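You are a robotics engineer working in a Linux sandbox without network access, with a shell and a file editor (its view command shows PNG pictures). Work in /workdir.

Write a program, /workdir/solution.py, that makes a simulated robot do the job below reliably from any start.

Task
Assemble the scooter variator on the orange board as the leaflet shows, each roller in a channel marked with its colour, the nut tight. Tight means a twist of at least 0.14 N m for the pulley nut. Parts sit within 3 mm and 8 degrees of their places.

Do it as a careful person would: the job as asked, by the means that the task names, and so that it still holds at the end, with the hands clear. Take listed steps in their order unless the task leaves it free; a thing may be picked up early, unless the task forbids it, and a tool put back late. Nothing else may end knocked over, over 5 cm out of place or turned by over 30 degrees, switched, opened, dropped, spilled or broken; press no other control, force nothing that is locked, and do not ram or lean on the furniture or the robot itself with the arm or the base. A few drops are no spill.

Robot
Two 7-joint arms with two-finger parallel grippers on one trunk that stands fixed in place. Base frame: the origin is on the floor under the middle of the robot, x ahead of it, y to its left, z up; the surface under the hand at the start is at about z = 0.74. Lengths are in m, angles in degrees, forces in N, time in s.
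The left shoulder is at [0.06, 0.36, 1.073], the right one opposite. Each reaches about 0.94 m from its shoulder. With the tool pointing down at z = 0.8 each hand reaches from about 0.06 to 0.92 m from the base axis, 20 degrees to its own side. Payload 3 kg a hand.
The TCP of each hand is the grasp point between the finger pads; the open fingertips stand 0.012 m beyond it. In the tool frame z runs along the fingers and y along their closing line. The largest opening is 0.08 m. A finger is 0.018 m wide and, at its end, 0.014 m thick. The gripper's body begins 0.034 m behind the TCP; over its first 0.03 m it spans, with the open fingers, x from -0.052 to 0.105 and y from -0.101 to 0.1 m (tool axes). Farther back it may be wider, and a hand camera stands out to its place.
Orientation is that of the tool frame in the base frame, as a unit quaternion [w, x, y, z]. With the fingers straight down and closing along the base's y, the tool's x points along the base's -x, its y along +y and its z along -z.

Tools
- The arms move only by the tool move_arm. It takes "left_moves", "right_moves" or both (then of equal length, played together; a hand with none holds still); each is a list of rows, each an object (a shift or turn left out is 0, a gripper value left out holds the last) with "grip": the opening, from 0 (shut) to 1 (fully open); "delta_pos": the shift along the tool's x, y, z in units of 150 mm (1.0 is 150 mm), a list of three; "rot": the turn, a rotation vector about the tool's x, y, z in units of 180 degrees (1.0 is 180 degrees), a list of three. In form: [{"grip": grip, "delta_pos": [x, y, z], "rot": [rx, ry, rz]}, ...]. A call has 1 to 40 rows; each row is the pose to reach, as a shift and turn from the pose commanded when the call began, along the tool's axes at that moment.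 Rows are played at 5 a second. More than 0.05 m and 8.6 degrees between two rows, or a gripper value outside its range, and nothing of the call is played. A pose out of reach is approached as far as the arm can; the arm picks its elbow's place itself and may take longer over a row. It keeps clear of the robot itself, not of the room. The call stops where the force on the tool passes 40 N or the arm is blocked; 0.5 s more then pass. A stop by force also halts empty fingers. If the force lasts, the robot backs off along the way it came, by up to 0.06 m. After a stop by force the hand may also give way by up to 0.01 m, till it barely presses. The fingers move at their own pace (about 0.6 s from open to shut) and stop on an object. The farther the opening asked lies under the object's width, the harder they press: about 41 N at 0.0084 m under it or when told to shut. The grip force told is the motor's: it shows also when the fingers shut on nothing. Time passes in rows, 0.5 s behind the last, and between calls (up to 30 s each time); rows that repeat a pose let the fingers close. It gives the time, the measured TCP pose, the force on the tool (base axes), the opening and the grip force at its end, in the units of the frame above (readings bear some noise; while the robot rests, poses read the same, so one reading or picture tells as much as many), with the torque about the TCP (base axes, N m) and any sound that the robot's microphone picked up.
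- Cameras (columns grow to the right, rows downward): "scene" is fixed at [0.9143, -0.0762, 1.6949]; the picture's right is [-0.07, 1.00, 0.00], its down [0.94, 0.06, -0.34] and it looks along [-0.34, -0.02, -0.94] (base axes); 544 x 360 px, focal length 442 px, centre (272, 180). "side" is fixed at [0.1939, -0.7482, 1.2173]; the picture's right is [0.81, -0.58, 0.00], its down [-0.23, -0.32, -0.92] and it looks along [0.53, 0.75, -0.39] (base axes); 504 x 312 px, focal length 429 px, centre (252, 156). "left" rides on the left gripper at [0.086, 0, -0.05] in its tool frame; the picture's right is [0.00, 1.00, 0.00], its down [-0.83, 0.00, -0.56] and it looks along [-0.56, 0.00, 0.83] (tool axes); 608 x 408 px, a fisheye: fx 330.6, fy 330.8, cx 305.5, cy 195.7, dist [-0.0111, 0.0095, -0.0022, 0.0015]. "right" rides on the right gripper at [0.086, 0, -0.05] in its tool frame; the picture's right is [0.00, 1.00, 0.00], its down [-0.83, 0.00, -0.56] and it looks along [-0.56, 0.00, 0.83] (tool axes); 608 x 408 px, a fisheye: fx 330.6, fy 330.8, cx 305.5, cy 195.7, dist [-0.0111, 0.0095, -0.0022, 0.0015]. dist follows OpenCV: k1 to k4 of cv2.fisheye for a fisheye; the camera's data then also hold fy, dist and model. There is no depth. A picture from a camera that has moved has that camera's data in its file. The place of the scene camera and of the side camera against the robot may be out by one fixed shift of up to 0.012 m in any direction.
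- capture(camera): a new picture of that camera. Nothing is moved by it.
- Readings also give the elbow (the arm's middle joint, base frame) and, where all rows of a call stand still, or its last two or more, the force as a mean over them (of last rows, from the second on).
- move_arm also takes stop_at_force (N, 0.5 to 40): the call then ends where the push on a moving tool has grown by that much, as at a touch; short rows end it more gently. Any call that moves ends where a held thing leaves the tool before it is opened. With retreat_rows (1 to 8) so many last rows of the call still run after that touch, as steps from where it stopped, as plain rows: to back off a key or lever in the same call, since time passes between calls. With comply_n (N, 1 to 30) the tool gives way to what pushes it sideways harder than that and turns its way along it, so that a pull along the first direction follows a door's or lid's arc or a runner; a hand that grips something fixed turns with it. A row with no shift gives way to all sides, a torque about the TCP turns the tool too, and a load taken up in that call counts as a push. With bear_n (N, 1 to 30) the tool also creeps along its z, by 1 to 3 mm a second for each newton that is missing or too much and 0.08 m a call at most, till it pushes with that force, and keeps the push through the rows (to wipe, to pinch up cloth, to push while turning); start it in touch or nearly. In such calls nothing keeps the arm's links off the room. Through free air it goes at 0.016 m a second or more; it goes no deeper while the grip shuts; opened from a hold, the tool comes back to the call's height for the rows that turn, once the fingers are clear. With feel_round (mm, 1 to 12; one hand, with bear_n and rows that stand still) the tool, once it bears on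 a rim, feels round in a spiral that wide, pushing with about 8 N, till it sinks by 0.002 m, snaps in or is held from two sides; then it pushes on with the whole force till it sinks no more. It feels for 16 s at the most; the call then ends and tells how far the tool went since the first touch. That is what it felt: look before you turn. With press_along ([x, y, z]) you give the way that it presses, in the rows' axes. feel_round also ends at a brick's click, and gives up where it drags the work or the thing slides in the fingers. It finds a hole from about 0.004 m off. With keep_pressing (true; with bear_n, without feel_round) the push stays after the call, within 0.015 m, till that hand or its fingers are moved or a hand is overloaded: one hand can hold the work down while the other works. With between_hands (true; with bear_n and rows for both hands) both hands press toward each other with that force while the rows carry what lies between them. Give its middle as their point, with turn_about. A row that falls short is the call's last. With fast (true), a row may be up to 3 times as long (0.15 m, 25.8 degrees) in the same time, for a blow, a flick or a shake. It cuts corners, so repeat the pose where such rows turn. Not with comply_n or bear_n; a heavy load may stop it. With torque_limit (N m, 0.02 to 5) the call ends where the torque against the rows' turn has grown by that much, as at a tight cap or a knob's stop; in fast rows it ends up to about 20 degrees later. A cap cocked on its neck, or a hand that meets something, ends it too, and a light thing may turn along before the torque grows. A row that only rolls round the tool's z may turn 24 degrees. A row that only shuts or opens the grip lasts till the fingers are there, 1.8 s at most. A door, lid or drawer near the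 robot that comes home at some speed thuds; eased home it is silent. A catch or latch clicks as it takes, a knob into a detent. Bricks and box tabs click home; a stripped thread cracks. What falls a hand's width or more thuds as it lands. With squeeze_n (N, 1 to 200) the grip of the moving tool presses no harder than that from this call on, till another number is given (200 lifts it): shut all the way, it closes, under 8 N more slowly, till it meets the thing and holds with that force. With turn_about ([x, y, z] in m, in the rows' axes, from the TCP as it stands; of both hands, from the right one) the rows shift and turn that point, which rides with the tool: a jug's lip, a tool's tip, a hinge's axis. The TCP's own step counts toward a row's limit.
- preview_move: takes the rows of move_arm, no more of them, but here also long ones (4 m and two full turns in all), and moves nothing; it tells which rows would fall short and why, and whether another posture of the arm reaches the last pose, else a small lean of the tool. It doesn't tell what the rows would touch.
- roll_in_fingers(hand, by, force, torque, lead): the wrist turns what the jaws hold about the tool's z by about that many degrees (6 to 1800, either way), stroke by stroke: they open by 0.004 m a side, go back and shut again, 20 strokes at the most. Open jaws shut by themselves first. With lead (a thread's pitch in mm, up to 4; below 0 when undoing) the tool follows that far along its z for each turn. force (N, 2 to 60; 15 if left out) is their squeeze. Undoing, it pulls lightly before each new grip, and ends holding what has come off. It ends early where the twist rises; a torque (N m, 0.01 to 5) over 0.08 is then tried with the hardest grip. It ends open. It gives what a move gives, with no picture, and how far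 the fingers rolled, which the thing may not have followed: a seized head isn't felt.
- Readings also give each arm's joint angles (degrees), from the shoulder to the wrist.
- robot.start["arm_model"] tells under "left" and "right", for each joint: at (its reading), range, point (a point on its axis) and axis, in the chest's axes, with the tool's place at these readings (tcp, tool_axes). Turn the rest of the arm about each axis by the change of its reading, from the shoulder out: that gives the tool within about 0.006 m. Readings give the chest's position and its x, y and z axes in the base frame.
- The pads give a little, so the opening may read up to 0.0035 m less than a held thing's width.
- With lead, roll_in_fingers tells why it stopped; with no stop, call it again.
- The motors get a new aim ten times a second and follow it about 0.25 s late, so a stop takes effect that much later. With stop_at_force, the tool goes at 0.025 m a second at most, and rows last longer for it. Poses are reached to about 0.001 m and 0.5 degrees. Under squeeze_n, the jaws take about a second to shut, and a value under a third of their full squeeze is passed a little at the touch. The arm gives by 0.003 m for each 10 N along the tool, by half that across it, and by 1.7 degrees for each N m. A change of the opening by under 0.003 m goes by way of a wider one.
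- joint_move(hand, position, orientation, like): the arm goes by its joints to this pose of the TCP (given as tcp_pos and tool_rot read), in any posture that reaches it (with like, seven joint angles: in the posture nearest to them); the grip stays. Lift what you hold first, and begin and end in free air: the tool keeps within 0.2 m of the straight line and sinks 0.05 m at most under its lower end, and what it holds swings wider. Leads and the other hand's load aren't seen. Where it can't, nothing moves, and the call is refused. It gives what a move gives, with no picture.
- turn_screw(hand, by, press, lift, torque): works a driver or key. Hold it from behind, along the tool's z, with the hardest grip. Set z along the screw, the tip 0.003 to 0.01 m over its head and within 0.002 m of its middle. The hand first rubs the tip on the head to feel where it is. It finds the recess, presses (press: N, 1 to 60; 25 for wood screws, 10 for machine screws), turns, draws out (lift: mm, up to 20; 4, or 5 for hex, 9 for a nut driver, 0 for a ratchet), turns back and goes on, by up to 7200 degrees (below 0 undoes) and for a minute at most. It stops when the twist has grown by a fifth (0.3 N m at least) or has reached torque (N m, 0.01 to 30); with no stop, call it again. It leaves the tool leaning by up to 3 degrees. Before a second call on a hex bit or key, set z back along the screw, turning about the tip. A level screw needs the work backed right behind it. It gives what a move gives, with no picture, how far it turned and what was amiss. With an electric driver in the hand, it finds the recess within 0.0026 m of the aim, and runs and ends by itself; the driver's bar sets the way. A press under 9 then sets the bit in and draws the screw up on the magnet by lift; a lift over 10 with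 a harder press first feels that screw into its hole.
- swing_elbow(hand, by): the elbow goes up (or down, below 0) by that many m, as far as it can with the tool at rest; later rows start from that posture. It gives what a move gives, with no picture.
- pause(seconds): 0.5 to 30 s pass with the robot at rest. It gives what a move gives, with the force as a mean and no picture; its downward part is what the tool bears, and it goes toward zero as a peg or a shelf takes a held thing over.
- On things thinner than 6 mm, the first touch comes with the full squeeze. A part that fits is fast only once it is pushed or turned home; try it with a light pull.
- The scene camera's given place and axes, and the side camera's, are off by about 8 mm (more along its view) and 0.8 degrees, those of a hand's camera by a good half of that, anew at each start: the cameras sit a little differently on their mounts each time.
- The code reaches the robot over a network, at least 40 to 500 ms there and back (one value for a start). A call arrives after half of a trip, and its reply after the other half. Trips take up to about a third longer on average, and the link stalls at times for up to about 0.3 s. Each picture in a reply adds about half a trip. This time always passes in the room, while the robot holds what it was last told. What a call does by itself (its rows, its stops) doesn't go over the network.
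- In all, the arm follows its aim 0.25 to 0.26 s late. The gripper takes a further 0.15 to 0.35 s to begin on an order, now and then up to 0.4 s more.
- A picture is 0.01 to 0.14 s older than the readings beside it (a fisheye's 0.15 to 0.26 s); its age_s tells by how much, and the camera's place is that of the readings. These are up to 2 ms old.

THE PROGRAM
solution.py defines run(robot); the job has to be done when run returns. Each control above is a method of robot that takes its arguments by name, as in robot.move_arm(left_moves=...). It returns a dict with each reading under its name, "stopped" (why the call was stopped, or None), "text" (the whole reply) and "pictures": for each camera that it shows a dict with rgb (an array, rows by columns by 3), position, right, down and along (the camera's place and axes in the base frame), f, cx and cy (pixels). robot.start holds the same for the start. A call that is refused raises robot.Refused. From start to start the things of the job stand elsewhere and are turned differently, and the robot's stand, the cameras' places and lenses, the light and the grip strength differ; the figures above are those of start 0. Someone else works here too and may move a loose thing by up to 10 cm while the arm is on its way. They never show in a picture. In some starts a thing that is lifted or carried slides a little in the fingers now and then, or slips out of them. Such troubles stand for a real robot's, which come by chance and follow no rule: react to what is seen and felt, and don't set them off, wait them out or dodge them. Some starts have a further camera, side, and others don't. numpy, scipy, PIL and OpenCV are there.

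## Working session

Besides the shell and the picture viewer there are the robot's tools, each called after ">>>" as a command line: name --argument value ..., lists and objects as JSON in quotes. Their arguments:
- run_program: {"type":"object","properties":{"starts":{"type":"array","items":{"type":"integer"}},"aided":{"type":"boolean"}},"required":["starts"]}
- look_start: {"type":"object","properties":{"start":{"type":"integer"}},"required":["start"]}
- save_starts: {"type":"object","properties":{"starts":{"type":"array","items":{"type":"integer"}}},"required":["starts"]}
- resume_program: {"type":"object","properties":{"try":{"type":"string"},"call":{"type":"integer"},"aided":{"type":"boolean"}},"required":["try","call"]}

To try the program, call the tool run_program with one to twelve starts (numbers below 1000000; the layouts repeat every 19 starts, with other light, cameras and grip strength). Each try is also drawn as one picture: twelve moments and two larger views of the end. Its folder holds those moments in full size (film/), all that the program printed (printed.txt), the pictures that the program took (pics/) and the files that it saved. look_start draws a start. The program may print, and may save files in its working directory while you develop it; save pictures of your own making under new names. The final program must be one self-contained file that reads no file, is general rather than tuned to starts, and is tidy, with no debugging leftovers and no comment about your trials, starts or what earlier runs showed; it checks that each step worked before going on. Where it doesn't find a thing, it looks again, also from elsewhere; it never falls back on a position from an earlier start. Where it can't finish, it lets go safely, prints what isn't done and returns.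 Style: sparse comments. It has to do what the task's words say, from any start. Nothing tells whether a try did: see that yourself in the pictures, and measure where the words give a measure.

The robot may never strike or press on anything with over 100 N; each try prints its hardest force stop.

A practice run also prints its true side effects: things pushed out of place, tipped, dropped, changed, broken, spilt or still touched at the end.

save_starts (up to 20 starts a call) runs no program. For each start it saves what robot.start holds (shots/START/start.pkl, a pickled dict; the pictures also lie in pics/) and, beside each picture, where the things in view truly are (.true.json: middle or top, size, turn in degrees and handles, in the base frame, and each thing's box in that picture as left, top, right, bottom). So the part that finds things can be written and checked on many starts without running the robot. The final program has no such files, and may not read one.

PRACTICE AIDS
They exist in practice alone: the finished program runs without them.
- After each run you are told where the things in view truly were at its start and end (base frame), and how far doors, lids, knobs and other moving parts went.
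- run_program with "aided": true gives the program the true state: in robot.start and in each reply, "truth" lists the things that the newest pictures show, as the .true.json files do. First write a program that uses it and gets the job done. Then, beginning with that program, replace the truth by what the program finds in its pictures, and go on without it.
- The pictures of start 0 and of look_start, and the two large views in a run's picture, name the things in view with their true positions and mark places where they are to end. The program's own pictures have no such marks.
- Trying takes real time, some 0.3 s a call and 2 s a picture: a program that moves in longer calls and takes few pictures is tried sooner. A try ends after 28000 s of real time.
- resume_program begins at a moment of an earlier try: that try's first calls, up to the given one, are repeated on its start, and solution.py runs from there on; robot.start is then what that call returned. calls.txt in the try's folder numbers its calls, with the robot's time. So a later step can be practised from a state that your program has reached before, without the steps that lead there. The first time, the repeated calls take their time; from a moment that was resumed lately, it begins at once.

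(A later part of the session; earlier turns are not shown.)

View /workdir/pics/a.png

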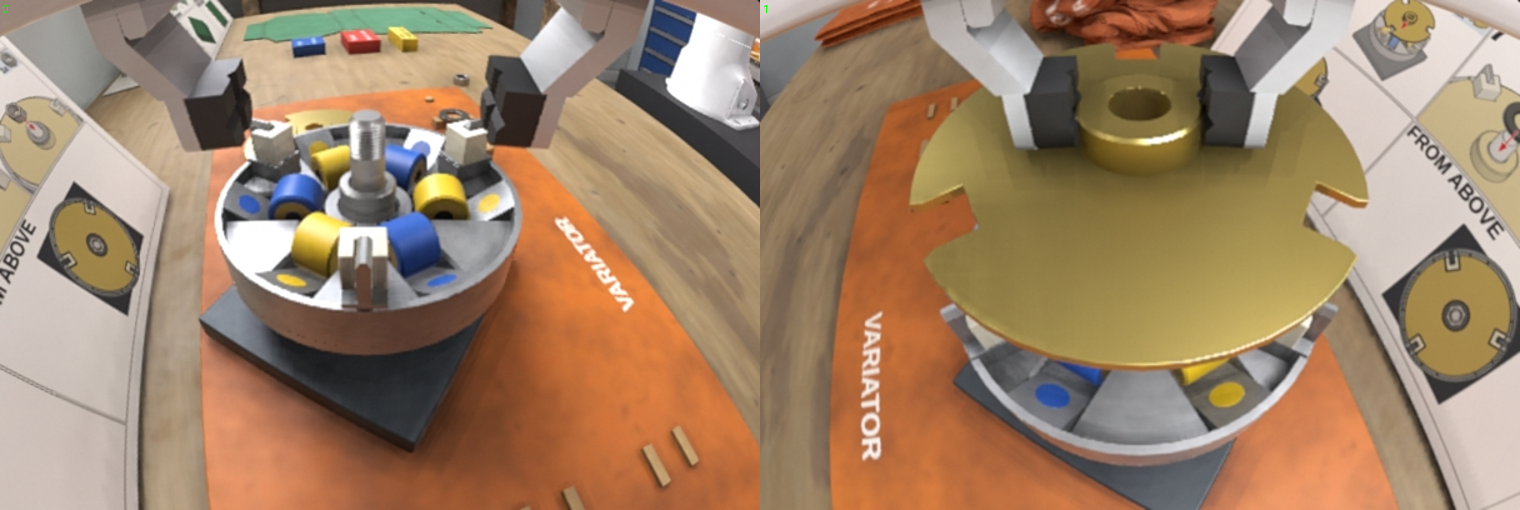

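```bash
cd /workdir; ls -la . dev dev/src runs | head -120
```

```text
.:
total 100
drwxr-xr-x  7 agent agent  4096 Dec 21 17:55 .
drwxr-xr-x 22 root  root   4096 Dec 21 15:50 ..
drwxr-xr-x  3 agent agent  4096 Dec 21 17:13 dev
drwxr-xr-x  2 agent agent  4096 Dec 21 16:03 pics
drwxr-xr-x 31 agent agent  4096 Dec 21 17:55 runs
drwxr-xr-x 21 agent agent  4096 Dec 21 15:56 shots
-rw-r--r--  1 agent agent 64257 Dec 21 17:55 solution.py
drwxr-xr-x  3 agent agent  4096 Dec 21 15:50 start0

dev:
total 92
drwxr-xr-x 3 agent agent 4096 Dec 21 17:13 .
drwxr-xr-x 7 agent agent 4096 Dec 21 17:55 ..
-rw-r--r-- 1 agent agent 1899 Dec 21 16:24 base0.py
-rwxr-xr-x 1 agent agent  223 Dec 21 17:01 build.sh
-rw-r--r-- 1 agent agent 2941 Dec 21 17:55 hook.py
-rw-r--r-- 1 agent agent 1981 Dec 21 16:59 lib.py
-rw-r--r-- 1 agent agent 2440 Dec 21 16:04 m1.py
-rw-r--r-- 1 agent agent 2752 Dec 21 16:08 m2.py
-rw-r--r-- 1 agent agent  873 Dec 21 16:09 m3.py
-rw-r--r-- 1 agent agent 1347 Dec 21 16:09 m4.py
-rw-r--r-- 1 agent agent 1313 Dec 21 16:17 m5.py
-rw-r--r-- 1 agent agent 3356 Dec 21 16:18 m6.py
-rw-r--r-- 1 agent agent 3604 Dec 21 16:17 meas.py
-rw-r--r-- 1 agent agent  793 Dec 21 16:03 mont.py
-rw-r--r-- 1 agent agent 2295 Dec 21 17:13 run1.py
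-rw-r--r-- 1 agent agent 1018 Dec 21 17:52 run2.py
drwxr-xr-x 2 agent agent 4096 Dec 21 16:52 src
-rw-r--r-- 1 agent agent  937 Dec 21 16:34 t1.py
-rw-r--r-- 1 agent agent  594 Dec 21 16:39 t2.py
-rw-r--r-- 1 agent agent 1221 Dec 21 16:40 t3.py
-rw-r--r-- 1 agent agent  517 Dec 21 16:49 t4.py
-rw-r--r-- 1 agent agent  803 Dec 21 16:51 t5.py
-rw-r--r-- 1 agent agent  400 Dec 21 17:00 t6.py

dev/src:
total 80
drwxr-xr-x 2 agent agent  4096 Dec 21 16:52 .
drwxr-xr-x 3 agent agent  4096 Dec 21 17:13 ..
-rw-r--r-- 1 agent agent 10421 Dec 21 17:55 1_geometry.py
-rw-r--r-- 1 agent agent 14385 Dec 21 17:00 2_vision.py
-rw-r--r-- 1 agent agent  2275 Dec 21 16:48 3_room.py
-rw-r--r-- 1 agent agent  6831 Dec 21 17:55 4_arm.py
-rw-r--r-- 1 agent agent  5933 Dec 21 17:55 5_parts.py
-rw-r--r-- 1 agent agent  1721 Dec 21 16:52 6_finding.py
-rw-r--r-- 1 agent agent  7211 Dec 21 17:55 7_plans.py
-rw-r--r-- 1 agent agent 10244 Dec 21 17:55 8_job.py

runs:
total 124
drwxr-xr-x 31 agent agent 4096 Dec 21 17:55 .
drwxr-xr-x  7 agent agent 4096 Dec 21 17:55 ..
drwxr-xr-x  4 agent agent 4096 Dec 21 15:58 002_start10
drwxr-xr-x  4 agent agent 4096 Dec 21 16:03 003_start10
drwxr-xr-x  4 agent agent 4096 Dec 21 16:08 004_start10
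drwxr-xr-x  4 agent agent 4096 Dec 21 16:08 004_start2
drwxr-xr-x  4 agent agent 4096 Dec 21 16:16 005_start2
drwxr-xr-x  4 agent agent 4096 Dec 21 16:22 006_start18
drwxr-xr-x  4 agent agent 4096 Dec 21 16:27 007_start0
drwxr-xr-x  4 agent agent 4096 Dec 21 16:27 007_start1
drwxr-xr-x  4 agent agent 4096 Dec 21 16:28 007_start11
drwxr-xr-x  4 agent agent 4096 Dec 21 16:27 007_start12
drwxr-xr-x  4 agent agent 4096 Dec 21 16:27 007_start15
drwxr-xr-x  4 agent agent 4096 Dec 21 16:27 007_start16
drwxr-xr-x  4 agent agent 4096 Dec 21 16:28 007_start17
drwxr-xr-x  4 agent agent 4096 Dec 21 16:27 007_start29
drwxr-xr-x  4 agent agent 4096 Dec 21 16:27 007_start3
drwxr-xr-x  4 agent agent 4096 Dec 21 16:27 007_start5
drwxr-xr-x  4 agent agent 4096 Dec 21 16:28 007_start7
drwxr-xr-x  4 agent agent 4096 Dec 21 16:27 007_start9
drwxr-xr-x  4 agent agent 4096 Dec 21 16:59 008_start1
drwxr-xr-x  4 agent agent 4096 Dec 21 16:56 008_start2
drwxr-xr-x  4 agent agent 4096 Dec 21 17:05 009_start1
drwxr-xr-x  4 agent agent 4096 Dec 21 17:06 009_start2
drwxr-xr-x  4 agent agent 4096 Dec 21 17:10 010_start2
drwxr-xr-x  4 agent agent 4096 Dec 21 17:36 011_start1
drwxr-xr-x  4 agent agent 4096 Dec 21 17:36 011_start2
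drwxr-xr-x  3 agent agent 4096 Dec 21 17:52 012_start1
drwxr-xr-x  3 agent agent 4096 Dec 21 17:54 013_start1
drwxr-xr-x  4 agent agent 4096 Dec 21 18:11 014_start1
drwxr-xr-x  4 agent agent 4096 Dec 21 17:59 014_start2
```

```bash
cd /workdir/dev/src; cat 1_geometry.py 2_vision.py
```

```text
"""Assembles a scooter variator: rollers, sleeve, slide guides, ramp plate, washer and nut.

Every part is found in the hand cameras' pictures by fitting its edges, and is checked in the
fingers and again in its seat. Poses are 4 x 4 matrices in metres; shapes are drawn in millimetres.
"""
import re
from functools import cached_property, lru_cache
from itertools import islice, product

import cv2
import numpy as np

MM = 0.001
X, Y, Z = EYE = np.eye(3)
TABLE = 0.74
BOARD_TOP = TABLE + 0.012


def unit(v):
    return v / np.maximum(np.linalg.norm(v, axis=-1, keepdims=True), 1e-12)


def rotation(vector):
    return cv2.Rodrigues(np.array(vector, float))[0]


def rotation_vector(R):
    return cv2.Rodrigues(np.array(R, float))[0].ravel()


def turn(axis, degrees):
    return rotation(np.asarray(axis) * np.radians(degrees))


def frame(R=EYE, p=(0, 0, 0)):
    T = np.eye(4)
    T[:3, :3], T[:3, 3] = R, p
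    return T


def shifted(T, by):
    return frame(T[:3, :3], T[:3, 3] + by)


def inverse(T):
    return frame(T[:3, :3].T, -T[:3, :3].T @ T[:3, 3])


def apply(T, points):
    return points @ T[:3, :3].T + T[:3, 3]


def distance(A, B):
    return np.linalg.norm(A[:3, 3] - B[:3, 3])


def angle(a, b):
    return np.degrees(np.arccos(np.clip(unit(a) @ unit(b), -1, 1)))


def swing(a, b):
    """The smallest rotation that takes direction a to direction b."""
    return turn(unit(np.cross(a, b)), angle(a, b))


def grid(*axes):
    return np.stack(np.meshgrid(*axes, indexing="ij"), -1).reshape(-1, len(axes))


def span(low, high, step):
    return np.linspace(low, high, int(np.ceil((high - low) / step)) + 1)


# ---------------------------------------------------------------- shapes

class Tube:
    def __init__(self, inner, outer, bottom, top):
        self.inner, self.outer, self.bottom, self.top = inner * MM, outer * MM, bottom * MM, top * MM

    def blocks(self, points, eye, grow):
        d = eye - points
        dz = np.where(np.abs(d[:, 2]) < 1e-9, 1e-9, d[:, 2])
        a, b = (self.bottom - grow - points[:, 2]) / dz, (self.top + grow - points[:, 2]) / dz
        near, far = np.maximum(np.minimum(a, b), 0), np.minimum(np.maximum(a, b), 1)
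        p, d = points[:, :2], d[:, :2]
        closest = np.clip(-(p * d).sum(1) / ((d * d).sum(1) + 1e-12), near, far)
        least, first, last = (np.hypot(*(p + d * t[:, None]).T) for t in (closest, near, far))
        return (near < far) & (least < self.outer + grow) & (np.maximum(first, last) > self.inner - grow)

    def cloud(self, step):
        rings = [(r, z) for r in span(self.inner, self.outer, step) for z in (self.bottom, self.top)]
        rings += [(self.outer, z) for z in span(self.bottom, self.top, step)]
        angles = [span(0, 2 * np.pi, step / max(r, step)) for r, _ in rings]
        return np.vstack([np.c_[r * np.cos(a), r * np.sin(a), np.full(len(a), z)]
                          for (r, z), a in zip(rings, angles)])


class Box:
    def __init__(self, xs, ys, zs, yaw=0):
        self.low, self.high = np.sort(np.array([xs, ys, zs], float), axis=1).T * MM
        self.R = turn(Z, yaw)

    def blocks(self, points, eye, grow):
        p, d = points @ self.R, (eye - points) @ self.R
        d = np.where(np.abs(d) < 1e-9, 1e-9, d)
        a, b = (self.low - grow - p) / d, (self.high + grow - p) / d
        return np.maximum(np.minimum(a, b).max(1), 0) < np.minimum(np.maximum(a, b).min(1), 1)

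    def cloud(self, step):
        axes = [span(low, high, step) for low, high in zip(self.low, self.high)]
        faces = [grid(*[a[[0, -1]] if i == k else a for i, a in enumerate(axes)]) for k in range(3)]
        return np.vstack(faces) @ self.R.T


def line(a, b, step=2.5):
    """Edge samples as rows of (point, tangent)."""
    a, b = np.array(a, float), np.array(b, float)
    n = max(2, round(np.linalg.norm(b - a) / step))
    s = (np.arange(n)[:, None] + 0.75) / (n + 0.5)
    return np.hstack([(a + (b - a) * s) * MM, np.tile(unit(b - a), (n, 1))])


def circle(r, z, step=2.5):
    a = np.linspace(0, 2 * np.pi, round(2 * np.pi * r / step), endpoint=False)
    return np.c_[r * MM * np.cos(a), r * MM * np.sin(a), np.full(len(a), z * MM), -np.sin(a), np.cos(a), 0 * a]


def polygon(corners, z, step=2.5):
    return np.vstack([line((*a, z), (*b, z), step) for a, b in zip(corners, corners[1:] + corners[:1])])


def prism(corners, bottom, top):
    uprights = [line((*c, bottom), (*c, top)) for c in corners]
    return np.vstack([polygon(corners, bottom), polygon(corners, top)] + uprights)


def placed(edges, T):
    return np.hstack([apply(T, edges[:, :3]), edges[:, 3:] @ T[:3, :3].T])


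def around(edges, yaws):
    return np.vstack([placed(np.vstack(edges), frame(turn(Z, yaw))) for yaw in yaws])


class Shape:
    """Solids for sight lines and clearance, sharp edges, and barrels (radius, bottom, top) for outlines."""

    def __init__(self, solids, edges=(np.zeros((0, 6)),), barrels=()):
        self.solids, self.edges, self.barrels = solids, np.vstack(edges), barrels

    @cached_property
    def cloud(self):
        return np.vstack([s.cloud(1.2 * MM) for s in self.solids]).astype(np.float32)

    @cached_property
    def sparse_cloud(self):
        return np.vstack([s.cloud(4 * MM) for s in self.solids])

    @cached_property
    def radius(self):
        return np.linalg.norm(self.sparse_cloud, axis=1).max()

    def hides(self, pose, points, eye, grow):
        back = inverse(pose)
        points, eye = apply(back, points), apply(back, eye)
        hidden = np.zeros(len(points), bool)
        for solid in self.solids:
            hidden |= solid.blocks(points, eye, grow)
        return hidden

    def outline(self, pose, eye):
        """The edges that the shape itself leaves in sight of the eye, in the base frame."""
        local = apply(inverse(pose), eye)
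        edges = [self.edges]
        for r, bottom, top in self.barrels:
            if np.hypot(*local[:2]) > 2 * r * MM:
                for side in (1, -1):
                    a = np.arctan2(local[1], local[0]) + side * np.arccos(r * MM / np.hypot(*local[:2]))
                    edges.append(line((r * np.cos(a), r * np.sin(a), bottom), (r * np.cos(a), r * np.sin(a), top)))
        edges = placed(np.vstack(edges), pose)
        return edges[~self.hides(pose, edges[:, :3], eye, -0.15 * MM)]


def ring(inner, outer, half):
    edges = [circle(r, z) for r in (inner, outer) for z in (-half, half)]
    return Shape([Tube(inner, outer, -half, half)], edges, [(outer, -half, half)])


THIRDS = (0, 120, 240)
SIXTHS = range(30, 390, 60)
MARK = frame(turn(Y, -37.6), (53 * MM, 0, 63.3 * MM))
SHAFT_TOP = 104 * MM


def pulley_shape():
    """The origin is under the middle of the stand, and x points to the rib that is square to it."""
    channel = [placed(circle(4.6, 0), MARK)]
    rib = [line((43, -7.2, 73), (43, 7.2, 73), 4), line((52, 0, 90), (64, 0, 90), 4)]
    for s in (1, -1):
        channel += [line((20, s * 10.2, 60), (48, s * 10.2, 60), 4), line((50, s * 10.2, 61), (61, s * 10.2, 69.3), 4)]
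        rib += [line((44, s * 7.2, 72), (64, s * 7.2, 72), 4)]
        rib += [line((r, s * 2.1, 73), (r, s * 2.1, 87), 4) for r in (51, 64)]
    edges = [circle(64.9, 70, 4), circle(61.9, 70, 4), circle(19, 62, 4), circle(13.3, 62, 4), circle(5.3, 104, 3),
             circle(64.9, 45, 8), around(channel, SIXTHS), around(rib, THIRDS),
             polygon([(60, 67.5), (-60, 67.5), (-60, -67.5), (60, -67.5)], 16, 8)]
    solids = [Box((-60, 60), (-67.5, 67.5), (0, 16)), Tube(0, 64.9, 45, 60), Tube(61.9, 64.9, 60, 70),
              Tube(13.3, 19, 60, 62), Tube(0, 6.9, 60, 102.5), Tube(0, 5.3, 102.5, 104)]
    for yaw in THIRDS:
        solids += [Box((43, 64), (-7.2, 7.2), (60, 71.5), yaw), Box((43, 44), (-7.2, 7.2), (71.5, 74.3), yaw),
                   Box((51, 64), (-2.1, 2.1), (71.5, 89), yaw)]
    return Shape(solids, edges, [(6.9, 64, 100)])


def guide_shape():
    """The slot opens toward +x."""
    corners = [(-6.6, -7.2), (6.6, -7.2), (6.6, -2.7), (-0.9, -2.7), (-0.9, 2.7), (6.6, 2.7), (6.6, 7.2), (-6.6, 7.2)]
    solids = [Box((-6.6, -0.9), (-7.2, 7.2), (-7.5, 7.5))]
    solids += [Box((-6.6, 6.6), (s * 2.7, s * 7.2), (-7.5, 7.5)) for s in (1, -1)]
    return Shape(solids, [prism(corners, -7.5, 7.5)])


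def plate_shape():
    """The origin is in the middle of the underside, and x points to a notch."""
    rim = circle(58.5, 3, 4)
    bearing = np.degrees(np.arctan2(rim[:, 1], rim[:, 0]))
    notch = [line((43.9, -7.8, 3), (43.9, 7.8, 3), 2)] + [line((43.9, y, 3), (55.5, y, 3), 2) for y in (-7.8, 7.8)]
    edges = [rim[np.abs((bearing + 60) % 120 - 60) > 11], around(notch, THIRDS), circle(14.7, 13), circle(7.3, 13)]
    return Shape([Tube(7.3, 58.5, 0, 3), Tube(7.3, 14.7, 3, 13)], edges, [(14.7, 4, 12)])


def nut_shape():
    """x points to a corner."""
    corners = [(10.85 * np.cos(a), 10.85 * np.sin(a)) for a in np.arange(6) * np.pi / 3]
    return Shape([Tube(7.05, 9.5, -5.4, 5.4)] + [Box((7.05, 9.4), (-5.4, 5.4), (-5.4, 5.4), yaw) for yaw in SIXTHS],
                 [prism(corners, -5.4, 5.4), circle(7.05, 5.4), circle(7.05, -5.4)])


def board_shape():
    """The origin is in the middle of the top face, the long side runs along y; with its pegs, rails and cradles."""
    solids = [Box((-90, -80), (-130, -120), (0, 14)), Box((-89, -81), (-254, -246), (0, 5)),
              Box((-104, -66), (-194.5, -185.5), (0, 9))]
    solids += [Box((3, 87), (y - 3, y + 3), (0, 9)) for y in (-200, -150)]
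    solids += [Box((x + s - 2.5, x + s + 2.5), (y - 11, y + 11), (0, 3))
               for x in (-70, 0) for y in (129, 187, 245) for s in (-10, 10)]
    return Shape(solids, [polygon(BOARD_CORNERS, 0, 8)])


BOARD_CORNERS = [(135, 290), (-135, 290), (-135, -290), (135, -290)]
PULLEY, GUIDE, PLATE, NUT, BOARD = pulley_shape(), guide_shape(), plate_shape(), nut_shape(), board_shape()
ROLLER, SLEEVE, WASHER = ring(4.5, 11.5, 9), ring(7.9, 12, 22), ring(7.7, 14.4, 1.5)


def fingers(gap):
    half = gap / MM / 2
    return Shape([box for s in (1, -1) for box in (
        Box((-9, 9), (s * half, s * (half + 14)), (-7, 12)),
        Box((-10, 10), (s * half, s * (half + 20)), (-18, -7)),
        Box((-10.5, 10.5), (s * (half + 4), s * (half + 27)), (-36, -18)))])


class Body:
    def __init__(self, shape, pose):
        self.shape, self.pose = shape, pose

    @property
    def place(self):
        return self.pose[:3, 3]


# ---------------------------------------------------------------- pictures

NOMINAL_MOUNT = frame(np.array([[0, -0.8269, -0.5624], [1, 0, 0], [0, -0.5624, 0.8269]]), (0.086, 0, -0.05))
BINS = 8
LOOSE = np.array([0.01, 0.01, 0.01, 0.3, 0.3, 0.3])


class View:
    """A hand camera's picture. Its mount is shared with the arm, so a later calibration holds for it too."""

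    def __init__(self, picture, tool, gap, mount):
        self.rgb = np.ascontiguousarray(picture["rgb"][..., :3])
        self.focal = np.array([picture["f"], picture.get("fy", picture["f"])])
        self.centre = np.array([picture["cx"], picture["cy"]])
        self.dist = picture.get("dist")
        self.size = np.array(self.rgb.shape[1::-1])
        self.tool, self.mount = tool, mount
        self.fingers = Body(fingers(gap), tool)

    @property
    def camera(self):
        return self.tool @ self.mount

    @property
    def eye(self):
        return self.camera[:3, 3]

    def pixels(self, local):
        r = np.hypot(local[..., 0], local[..., 1]) + 1e-12
        theta = np.arctan2(r, local[..., 2])
        if self.dist is None:
            bent = np.tan(np.minimum(theta, 1.5))
        else:
            bent = theta * np.polyval([*self.dist[::-1], 1], np.minimum(theta * theta, 2))
        return local[..., :2] * (bent / r)[..., None] * self.focal + self.centre

    def project(self, points):
        return self.pixels(apply(inverse(self.camera), points))

    def sees(self, points, others=(), border=4):
        uv = self.project(points)
        seen = ((uv > border) & (uv < self.size - 1 - border)).all(1)
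        eye = self.eye
        if seen.any():
            seen &= ~self.fingers.shape.hides(self.tool, points, eye, 0.6 * MM)
            middle = points.mean(0)
            extent = np.linalg.norm(points - middle, axis=1).max()
            for body in others:
                if np.linalg.norm(np.cross(body.place - eye, unit(middle - eye))) < body.shape.radius + extent:
                    seen &= ~body.shape.hides(body.pose, points, eye, -0.3 * MM)
        return seen

    def sample(self, uv, image=None):
        uv = np.asarray(uv, np.float32)
        return cv2.remap(self.rgb if image is None else image, uv[..., 0], uv[..., 1], cv2.INTER_LINEAR,
                         borderMode=cv2.BORDER_REPLICATE)

    def colours(self, points):
        return self.sample(self.project(points)[None])[0].astype(float)

    @cached_property
    def unhidden(self):
        """A mask of the pixels that don't show the fingers."""
        mask = np.full(self.rgb.shape[:2], 255, np.uint8)
        for solid in self.fingers.shape.solids:
            corners = self.project(apply(self.tool, grid(*np.c_[solid.low - 2 * MM, solid.high + 2 * MM])))
            cv2.fillConvexPoly(mask, cv2.convexHull(np.clip(corners, -2000, 2000).astype(np.int32)), 0)
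        mask[[0, -1]] = mask[:, [0, -1]] = 0
        return mask

    @cached_property
    def responses(self):
        """For each of BINS directions, how clearly an edge with that normal passes near each pixel."""
        image = cv2.GaussianBlur(self.rgb.astype(np.float32), (0, 0), 0.7)
        level = cv2.blur(image.max(2), (5, 5))[..., None] + 25
        gx, gy = (cv2.Sobel(image, cv2.CV_32F, *d, scale=1 / 8) / level for d in ((1, 0), (0, 1)))
        xx, xy, yy = (gx * gx).sum(2), (gx * gy).sum(2), (gy * gy).sum(2)
        strength = np.sqrt(xx + yy) + 1e-6
        crest = np.clip(3 * strength / cv2.dilate(strength, np.ones((3, 3))) - 1.7, 0, 1)
        weight = crest / (strength + 0.04) / strength
        maps = []
        for a in np.arange(BINS) * 2 * np.pi / BINS:
            agreement = np.maximum((xx - yy) * np.cos(a) + 2 * xy * np.sin(a) - 0.4 * strength ** 2, 0) / 0.6
            response = cv2.dilate((255 * agreement * weight).astype(np.uint8), np.ones((3, 3)))
            maps.append(cv2.GaussianBlur(response, (0, 0), 0.8))
        return np.array(maps)

    def normals(self, edges):
        uv = self.project(edges[:, :3])
        along = unit(self.project(edges[:, :3] + edges[:, 3:] * 1e-4) - uv)
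        return uv, np.c_[-along[:, 1], along[:, 0]]

    def edge_offsets(self, uv, normal, width):
        """How far along each normal the picture has an edge, in pixels, and how clear it is (0 to 1)."""
        steps = np.arange(-width - 1.5, width + 1.51, 0.5)
        path = uv[:, None] + steps[:, None] * normal[:, None]
        along = np.c_[normal[:, 1], -normal[:, 0]][:, None]
        image = self.rgb.astype(np.float32)
        left, middle, right = (self.sample(path + k * along, image) for k in (-1, 0, 1))
        profile = (left + middle + right) / 3
        level = (profile[:, 3:] + profile[:, :-3]).max(2) / 2 + 25
        slope = np.linalg.norm(profile[:, 3:] - profile[:, :-3], axis=2) / 1.5
        sideways = np.linalg.norm((right - left)[:, 2:-1] + (right - left)[:, 1:-2], axis=2) / 4
        clear = np.maximum(slope - sideways, 0) / level
        clear = (clear ** 2 / (clear ** 2 + 0.03 ** 2))[:, 1:-1]
        steps = (steps[3:] + steps[:-3])[1:-1] / 2
        before, here, after = slope[:, :-2], slope[:, 1:-1], slope[:, 2:]
        merit = (here >= before) * (here >= after) * clear * np.exp(-0.5 * (steps / width) ** 2)
        best = np.arange(len(uv)), merit.argmax(1)
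        bend = np.minimum(before[best] - 2 * here[best] + after[best], -1e-6)
        offset = steps[best[1]] + np.clip(0.25 * (before[best] - after[best]) / bend, -0.25, 0.25)
        return offset, clear[best] * (merit[best] > 0)


class Fit:
    """A pose, the share of its visible edges that the pictures show, and how many edge samples were visible."""

    def __init__(self, pose, quality=0.0, count=0):
        self.pose, self.quality, self.count = pose, quality, count

    @property
    def evidence(self):
        return (self.quality - 0.3) * self.count


def visible_edges(shape, pose, view, others):
    edges = shape.outline(pose, view.eye)
    edges = edges[np.abs((unit(edges[:, :3] - view.eye) * edges[:, 3:]).sum(1)) < 0.95]
    return edges[view.sees(edges[:, :3], others)] if len(edges) else edges


def refine(shape, start, views, others=(), widths=(4, 2.5, 1.5, 1.5), spread=LOOSE, axes=EYE):
    """Moves the shape onto the pictures' edges; spread says how far it may stray from start, along the axes."""
    x, pose, fit = np.zeros(6), start, Fit(start)
    for width in widths:
        slopes, offsets, weights = [], [], []
        for view in views:
            edges = visible_edges(shape, pose, view, others)
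            if len(edges) < 4:
                continue
            uv, normal = view.normals(edges)
            offset, weight = view.edge_offsets(uv, normal, width)
            pull = np.stack([((view.project(edges[:, :3] + 1e-4 * a) - uv) * normal).sum(1) for a in axes.T], 1) / 1e-4
            slopes.append(np.hstack([pull, np.cross((edges[:, :3] - pose[:3, 3]) @ axes, pull)]))
            offsets.append(offset)
            weights.append(weight)
        if not slopes:
            return Fit(pose)
        J, offset, weight = np.vstack(slopes), np.concatenate(offsets), np.concatenate(weights)
        step = np.zeros(6)
        for scale in (width, width / 2, width / 3, width / 3):
            w = weight / (1 + ((offset - J @ step) / scale) ** 2) ** 2
            step = np.linalg.solve((J.T * w) @ J + np.diag(spread ** -2), (J.T * w) @ offset - x / spread ** 2)
        x += step
        pose = frame(rotation(axes @ step[3:]) @ pose[:3, :3], start[:3, 3] + axes @ x[:3])
        fit = Fit(pose, np.mean(weight * np.exp(-0.5 * ((offset - J @ step) / 0.8) ** 2)), len(offset))
    return fit


def scan(shape, poses, shifts, views, others=(), keep=3, thin=1):
    """Tries each pose at each shift and returns the few that meet the most edges."""
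    poses = list(poses)
    scores = np.zeros((len(poses), len(shifts)), np.float32)
    for view in views:
        place = poses[0][:3, 3]
        moves = np.round(view.project(place + shifts) - view.project(place)).astype(np.int32)
        moves = moves[:, 1] * view.size[0] + moves[:, 0]
        outlines = [shape.outline(pose, view.eye)[::thin] for pose in poses]
        owner = np.repeat(np.arange(len(poses)), [len(o) for o in outlines])
        edges = np.vstack(outlines)
        seen = view.sees(edges[:, :3], others)
        if not seen.any():
            continue
        uv, normal = view.normals(edges[seen])
        bins = np.round(np.arctan2(normal[:, 1], normal[:, 0]) / np.pi * BINS).astype(np.int32) % BINS
        uv = np.round(uv).astype(np.int32)
        index = (bins * view.size[1] + uv[:, 1]) * view.size[0] + uv[:, 0]
        for k in range(len(poses)):
            mine = index[owner[seen] == k]
            scores[k] += view.responses.take(mine[:, None] + moves, mode="clip").sum(0) / 255 - 0.25 * len(mine)
    order = np.argsort(-scores.max(1))[:keep]
    return [shifted(poses[k], shifts[scores[k].argmax()]) for k in order]


def best_fit(shape, poses, views, others=(), **options):
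    return max((refine(shape, pose, views, others, **options) for pose in poses), key=lambda fit: fit.evidence)


class Sheet:
    """A level grid over the table, to lay pictures out on."""

    def __init__(self, low, high, step):
        self.low, self.step = np.array(low, float), step
        self.xs, self.ys = (np.arange(a, b, step) for a, b in zip(low, high))
        self.shape = len(self.xs), len(self.ys)

    def pixels(self, view, z):
        points = grid(self.xs, self.ys, [z])
        uv = view.project(points).reshape(*self.shape, 2)
        return uv, (view.sample(uv, view.unhidden) > 250).astype(np.float32)

    def peaks(self, values, apart, count):
        size = 2 * round(apart / self.step) + 1
        rows, columns = np.nonzero((values == cv2.dilate(values, np.ones((size, size)))) & (values > 0))
        order = np.argsort(-values[rows, columns])[:count]
        return [(np.array([self.xs[i], self.ys[j]]), values[i, j]) for i, j in zip(rows[order], columns[order])]


WORKSPACE = (0.26, -0.62), (1.0, 0.62)


def find_discs(views, radius, z, count, area=WORKSPACE):
    """The likeliest middles of level circles of that radius at that height."""
    sheet = Sheet(*area, 2 * MM)
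    n = round(radius / sheet.step) + 5
    u, v = np.mgrid[-n:n + 1, -n:n + 1].astype(np.float32)
    band = np.exp(-0.5 * ((np.hypot(u, v) - radius / sheet.step) / 1.5) ** 2)
    bearing = 2 * np.arctan2(v, u)
    total = np.zeros(sheet.shape, np.float32)
    for view in views:
        uv, seen = sheet.pixels(view, z)
        image = view.sample(uv, cv2.GaussianBlur(view.rgb, (0, 0), 0.8)).astype(np.float32)
        level = cv2.blur(image.max(2), (5, 5))[..., None] + 25
        gu, gv = (cv2.Sobel(image, cv2.CV_32F, *d, scale=1 / 8) / level for d in ((0, 1), (1, 0)))
        weight = cv2.erode(seen, np.ones((3, 3))) / ((gu * gu + gv * gv).sum(2) + 0.05 ** 2)
        total += cv2.filter2D((gu * gu - gv * gv).sum(2) * weight, -1, band * np.cos(bearing))
        total += cv2.filter2D(2 * (gu * gv).sum(2) * weight, -1, band * np.sin(bearing))
    return [np.append(xy, z) for xy, _ in sheet.peaks(total, 0.02, count)]


def nearby(place, reach):
    return place[:2] - reach, place[:2] + reach


def clearest(views, place, count, others=()):
    """The views that show a place best."""
    probes = place + np.vstack([EYE, -EYE[:2]]) * 8 * MM
    views = [v for v in views if v.sees(probes, others, border=10).mean() > 0.7]
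    return sorted(views, key=lambda v: np.linalg.norm(v.eye - place))[:count]


def level_shifts(reach, step, heights=(0,)):
    return grid(span(-reach, reach, step), span(-reach, reach, step), heights)


def climb(shape, fit, views, others=(), enough=0.62, tries=25):
    """Shakes a poor fit loose from the wrong edges."""
    dice = np.random.default_rng(0)
    for _ in range(tries):
        if fit.quality > enough:
            break
        jolt = frame(rotation(dice.normal(0, 0.06, 3)), dice.normal(0, 0.02 * shape.radius, 3))
        middle = frame(p=shape.edges[:, :3].mean(0))
        start = fit.pose @ middle @ jolt @ inverse(middle)
        start = shifted(start, unit(views[0].eye - start[:3, 3]) * dice.normal(0, 0.05 * shape.radius))
        trial = refine(shape, start, views, others, widths=(6, 4, 3, 2, 1.5))
        if trial.evidence > fit.evidence:
            fit = max(trial, refine(shape, trial.pose, views, others), key=lambda f: f.evidence)
    return fit


def find_pulley(views, others=(), area=WORKSPACE):
    best = Fit(np.eye(4))
    for rim in find_discs(views, 63.5 * MM, BOARD_TOP + 68 * MM, 3, area):
        near = clearest(views, rim, 2, others) or views[-2:]
        poses = [frame(turn(Z, yaw), rim - 68 * MM * Z) for yaw in range(0, 120, 5)]
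        starts = scan(PULLEY, poses, level_shifts(8 * MM, 2 * MM, (-6 * MM, 2 * MM)), near, others, keep=3, thin=2)
        fit = best_fit(PULLEY, starts, near, others, widths=(8, 6, 4, 3, 2, 1.5), spread=LOOSE * 2)
        for tries in (12, 20):
            sixths = [fit.pose @ frame(turn(Z, yaw)) for yaw in range(0, 360, 60)]
            fit = climb(PULLEY, best_fit(PULLEY, sixths, near, others, widths=(2, 1.5)), near, others, tries=tries)
        if fit.count > 100 and fit.quality > best.quality:
            best = fit
        if best.quality > 0.5:
            break
    return best


def calibrate(mount, views, poses):
    """Corrects the camera's mount so that the pulley, as fitted in each view alone, stands in one place.

    Returns the pulley's pose and the largest error that remains, in pixels.
    """
    marks = np.vstack([circle(60, 66, 60)[:, :3], [[0, 0, 0.1], [0, 0, 0.05]]])
    seen = [view.project(apply(pose, marks)) for view, pose in zip(views, poses)]
    pose = poses[-1]

    def nudged(T, x):
        return T @ frame(rotation(x[3:]), x[:3])

    def errors(x):
        points = apply(nudged(pose, x[6:]), marks)
        cameras = [view.tool @ nudged(mount, x[:6]) for view in views]
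        return np.concatenate([(v.pixels(apply(inverse(c), points)) - uv).ravel() for v, c, uv in zip(views, cameras, seen)])

    x = np.zeros(12)
    for _ in range(6):
        e = errors(x)
        J = np.stack([(errors(x + 1e-5 * d) - e) / 1e-5 for d in np.eye(12)], 1)
        x -= np.linalg.solve(J.T @ J + 100 * np.diag([1] * 6 + [0] * 6), J.T @ e)
    return nudged(mount, x[:6]), nudged(pose, x[6:]), np.abs(errors(x)).max()
```

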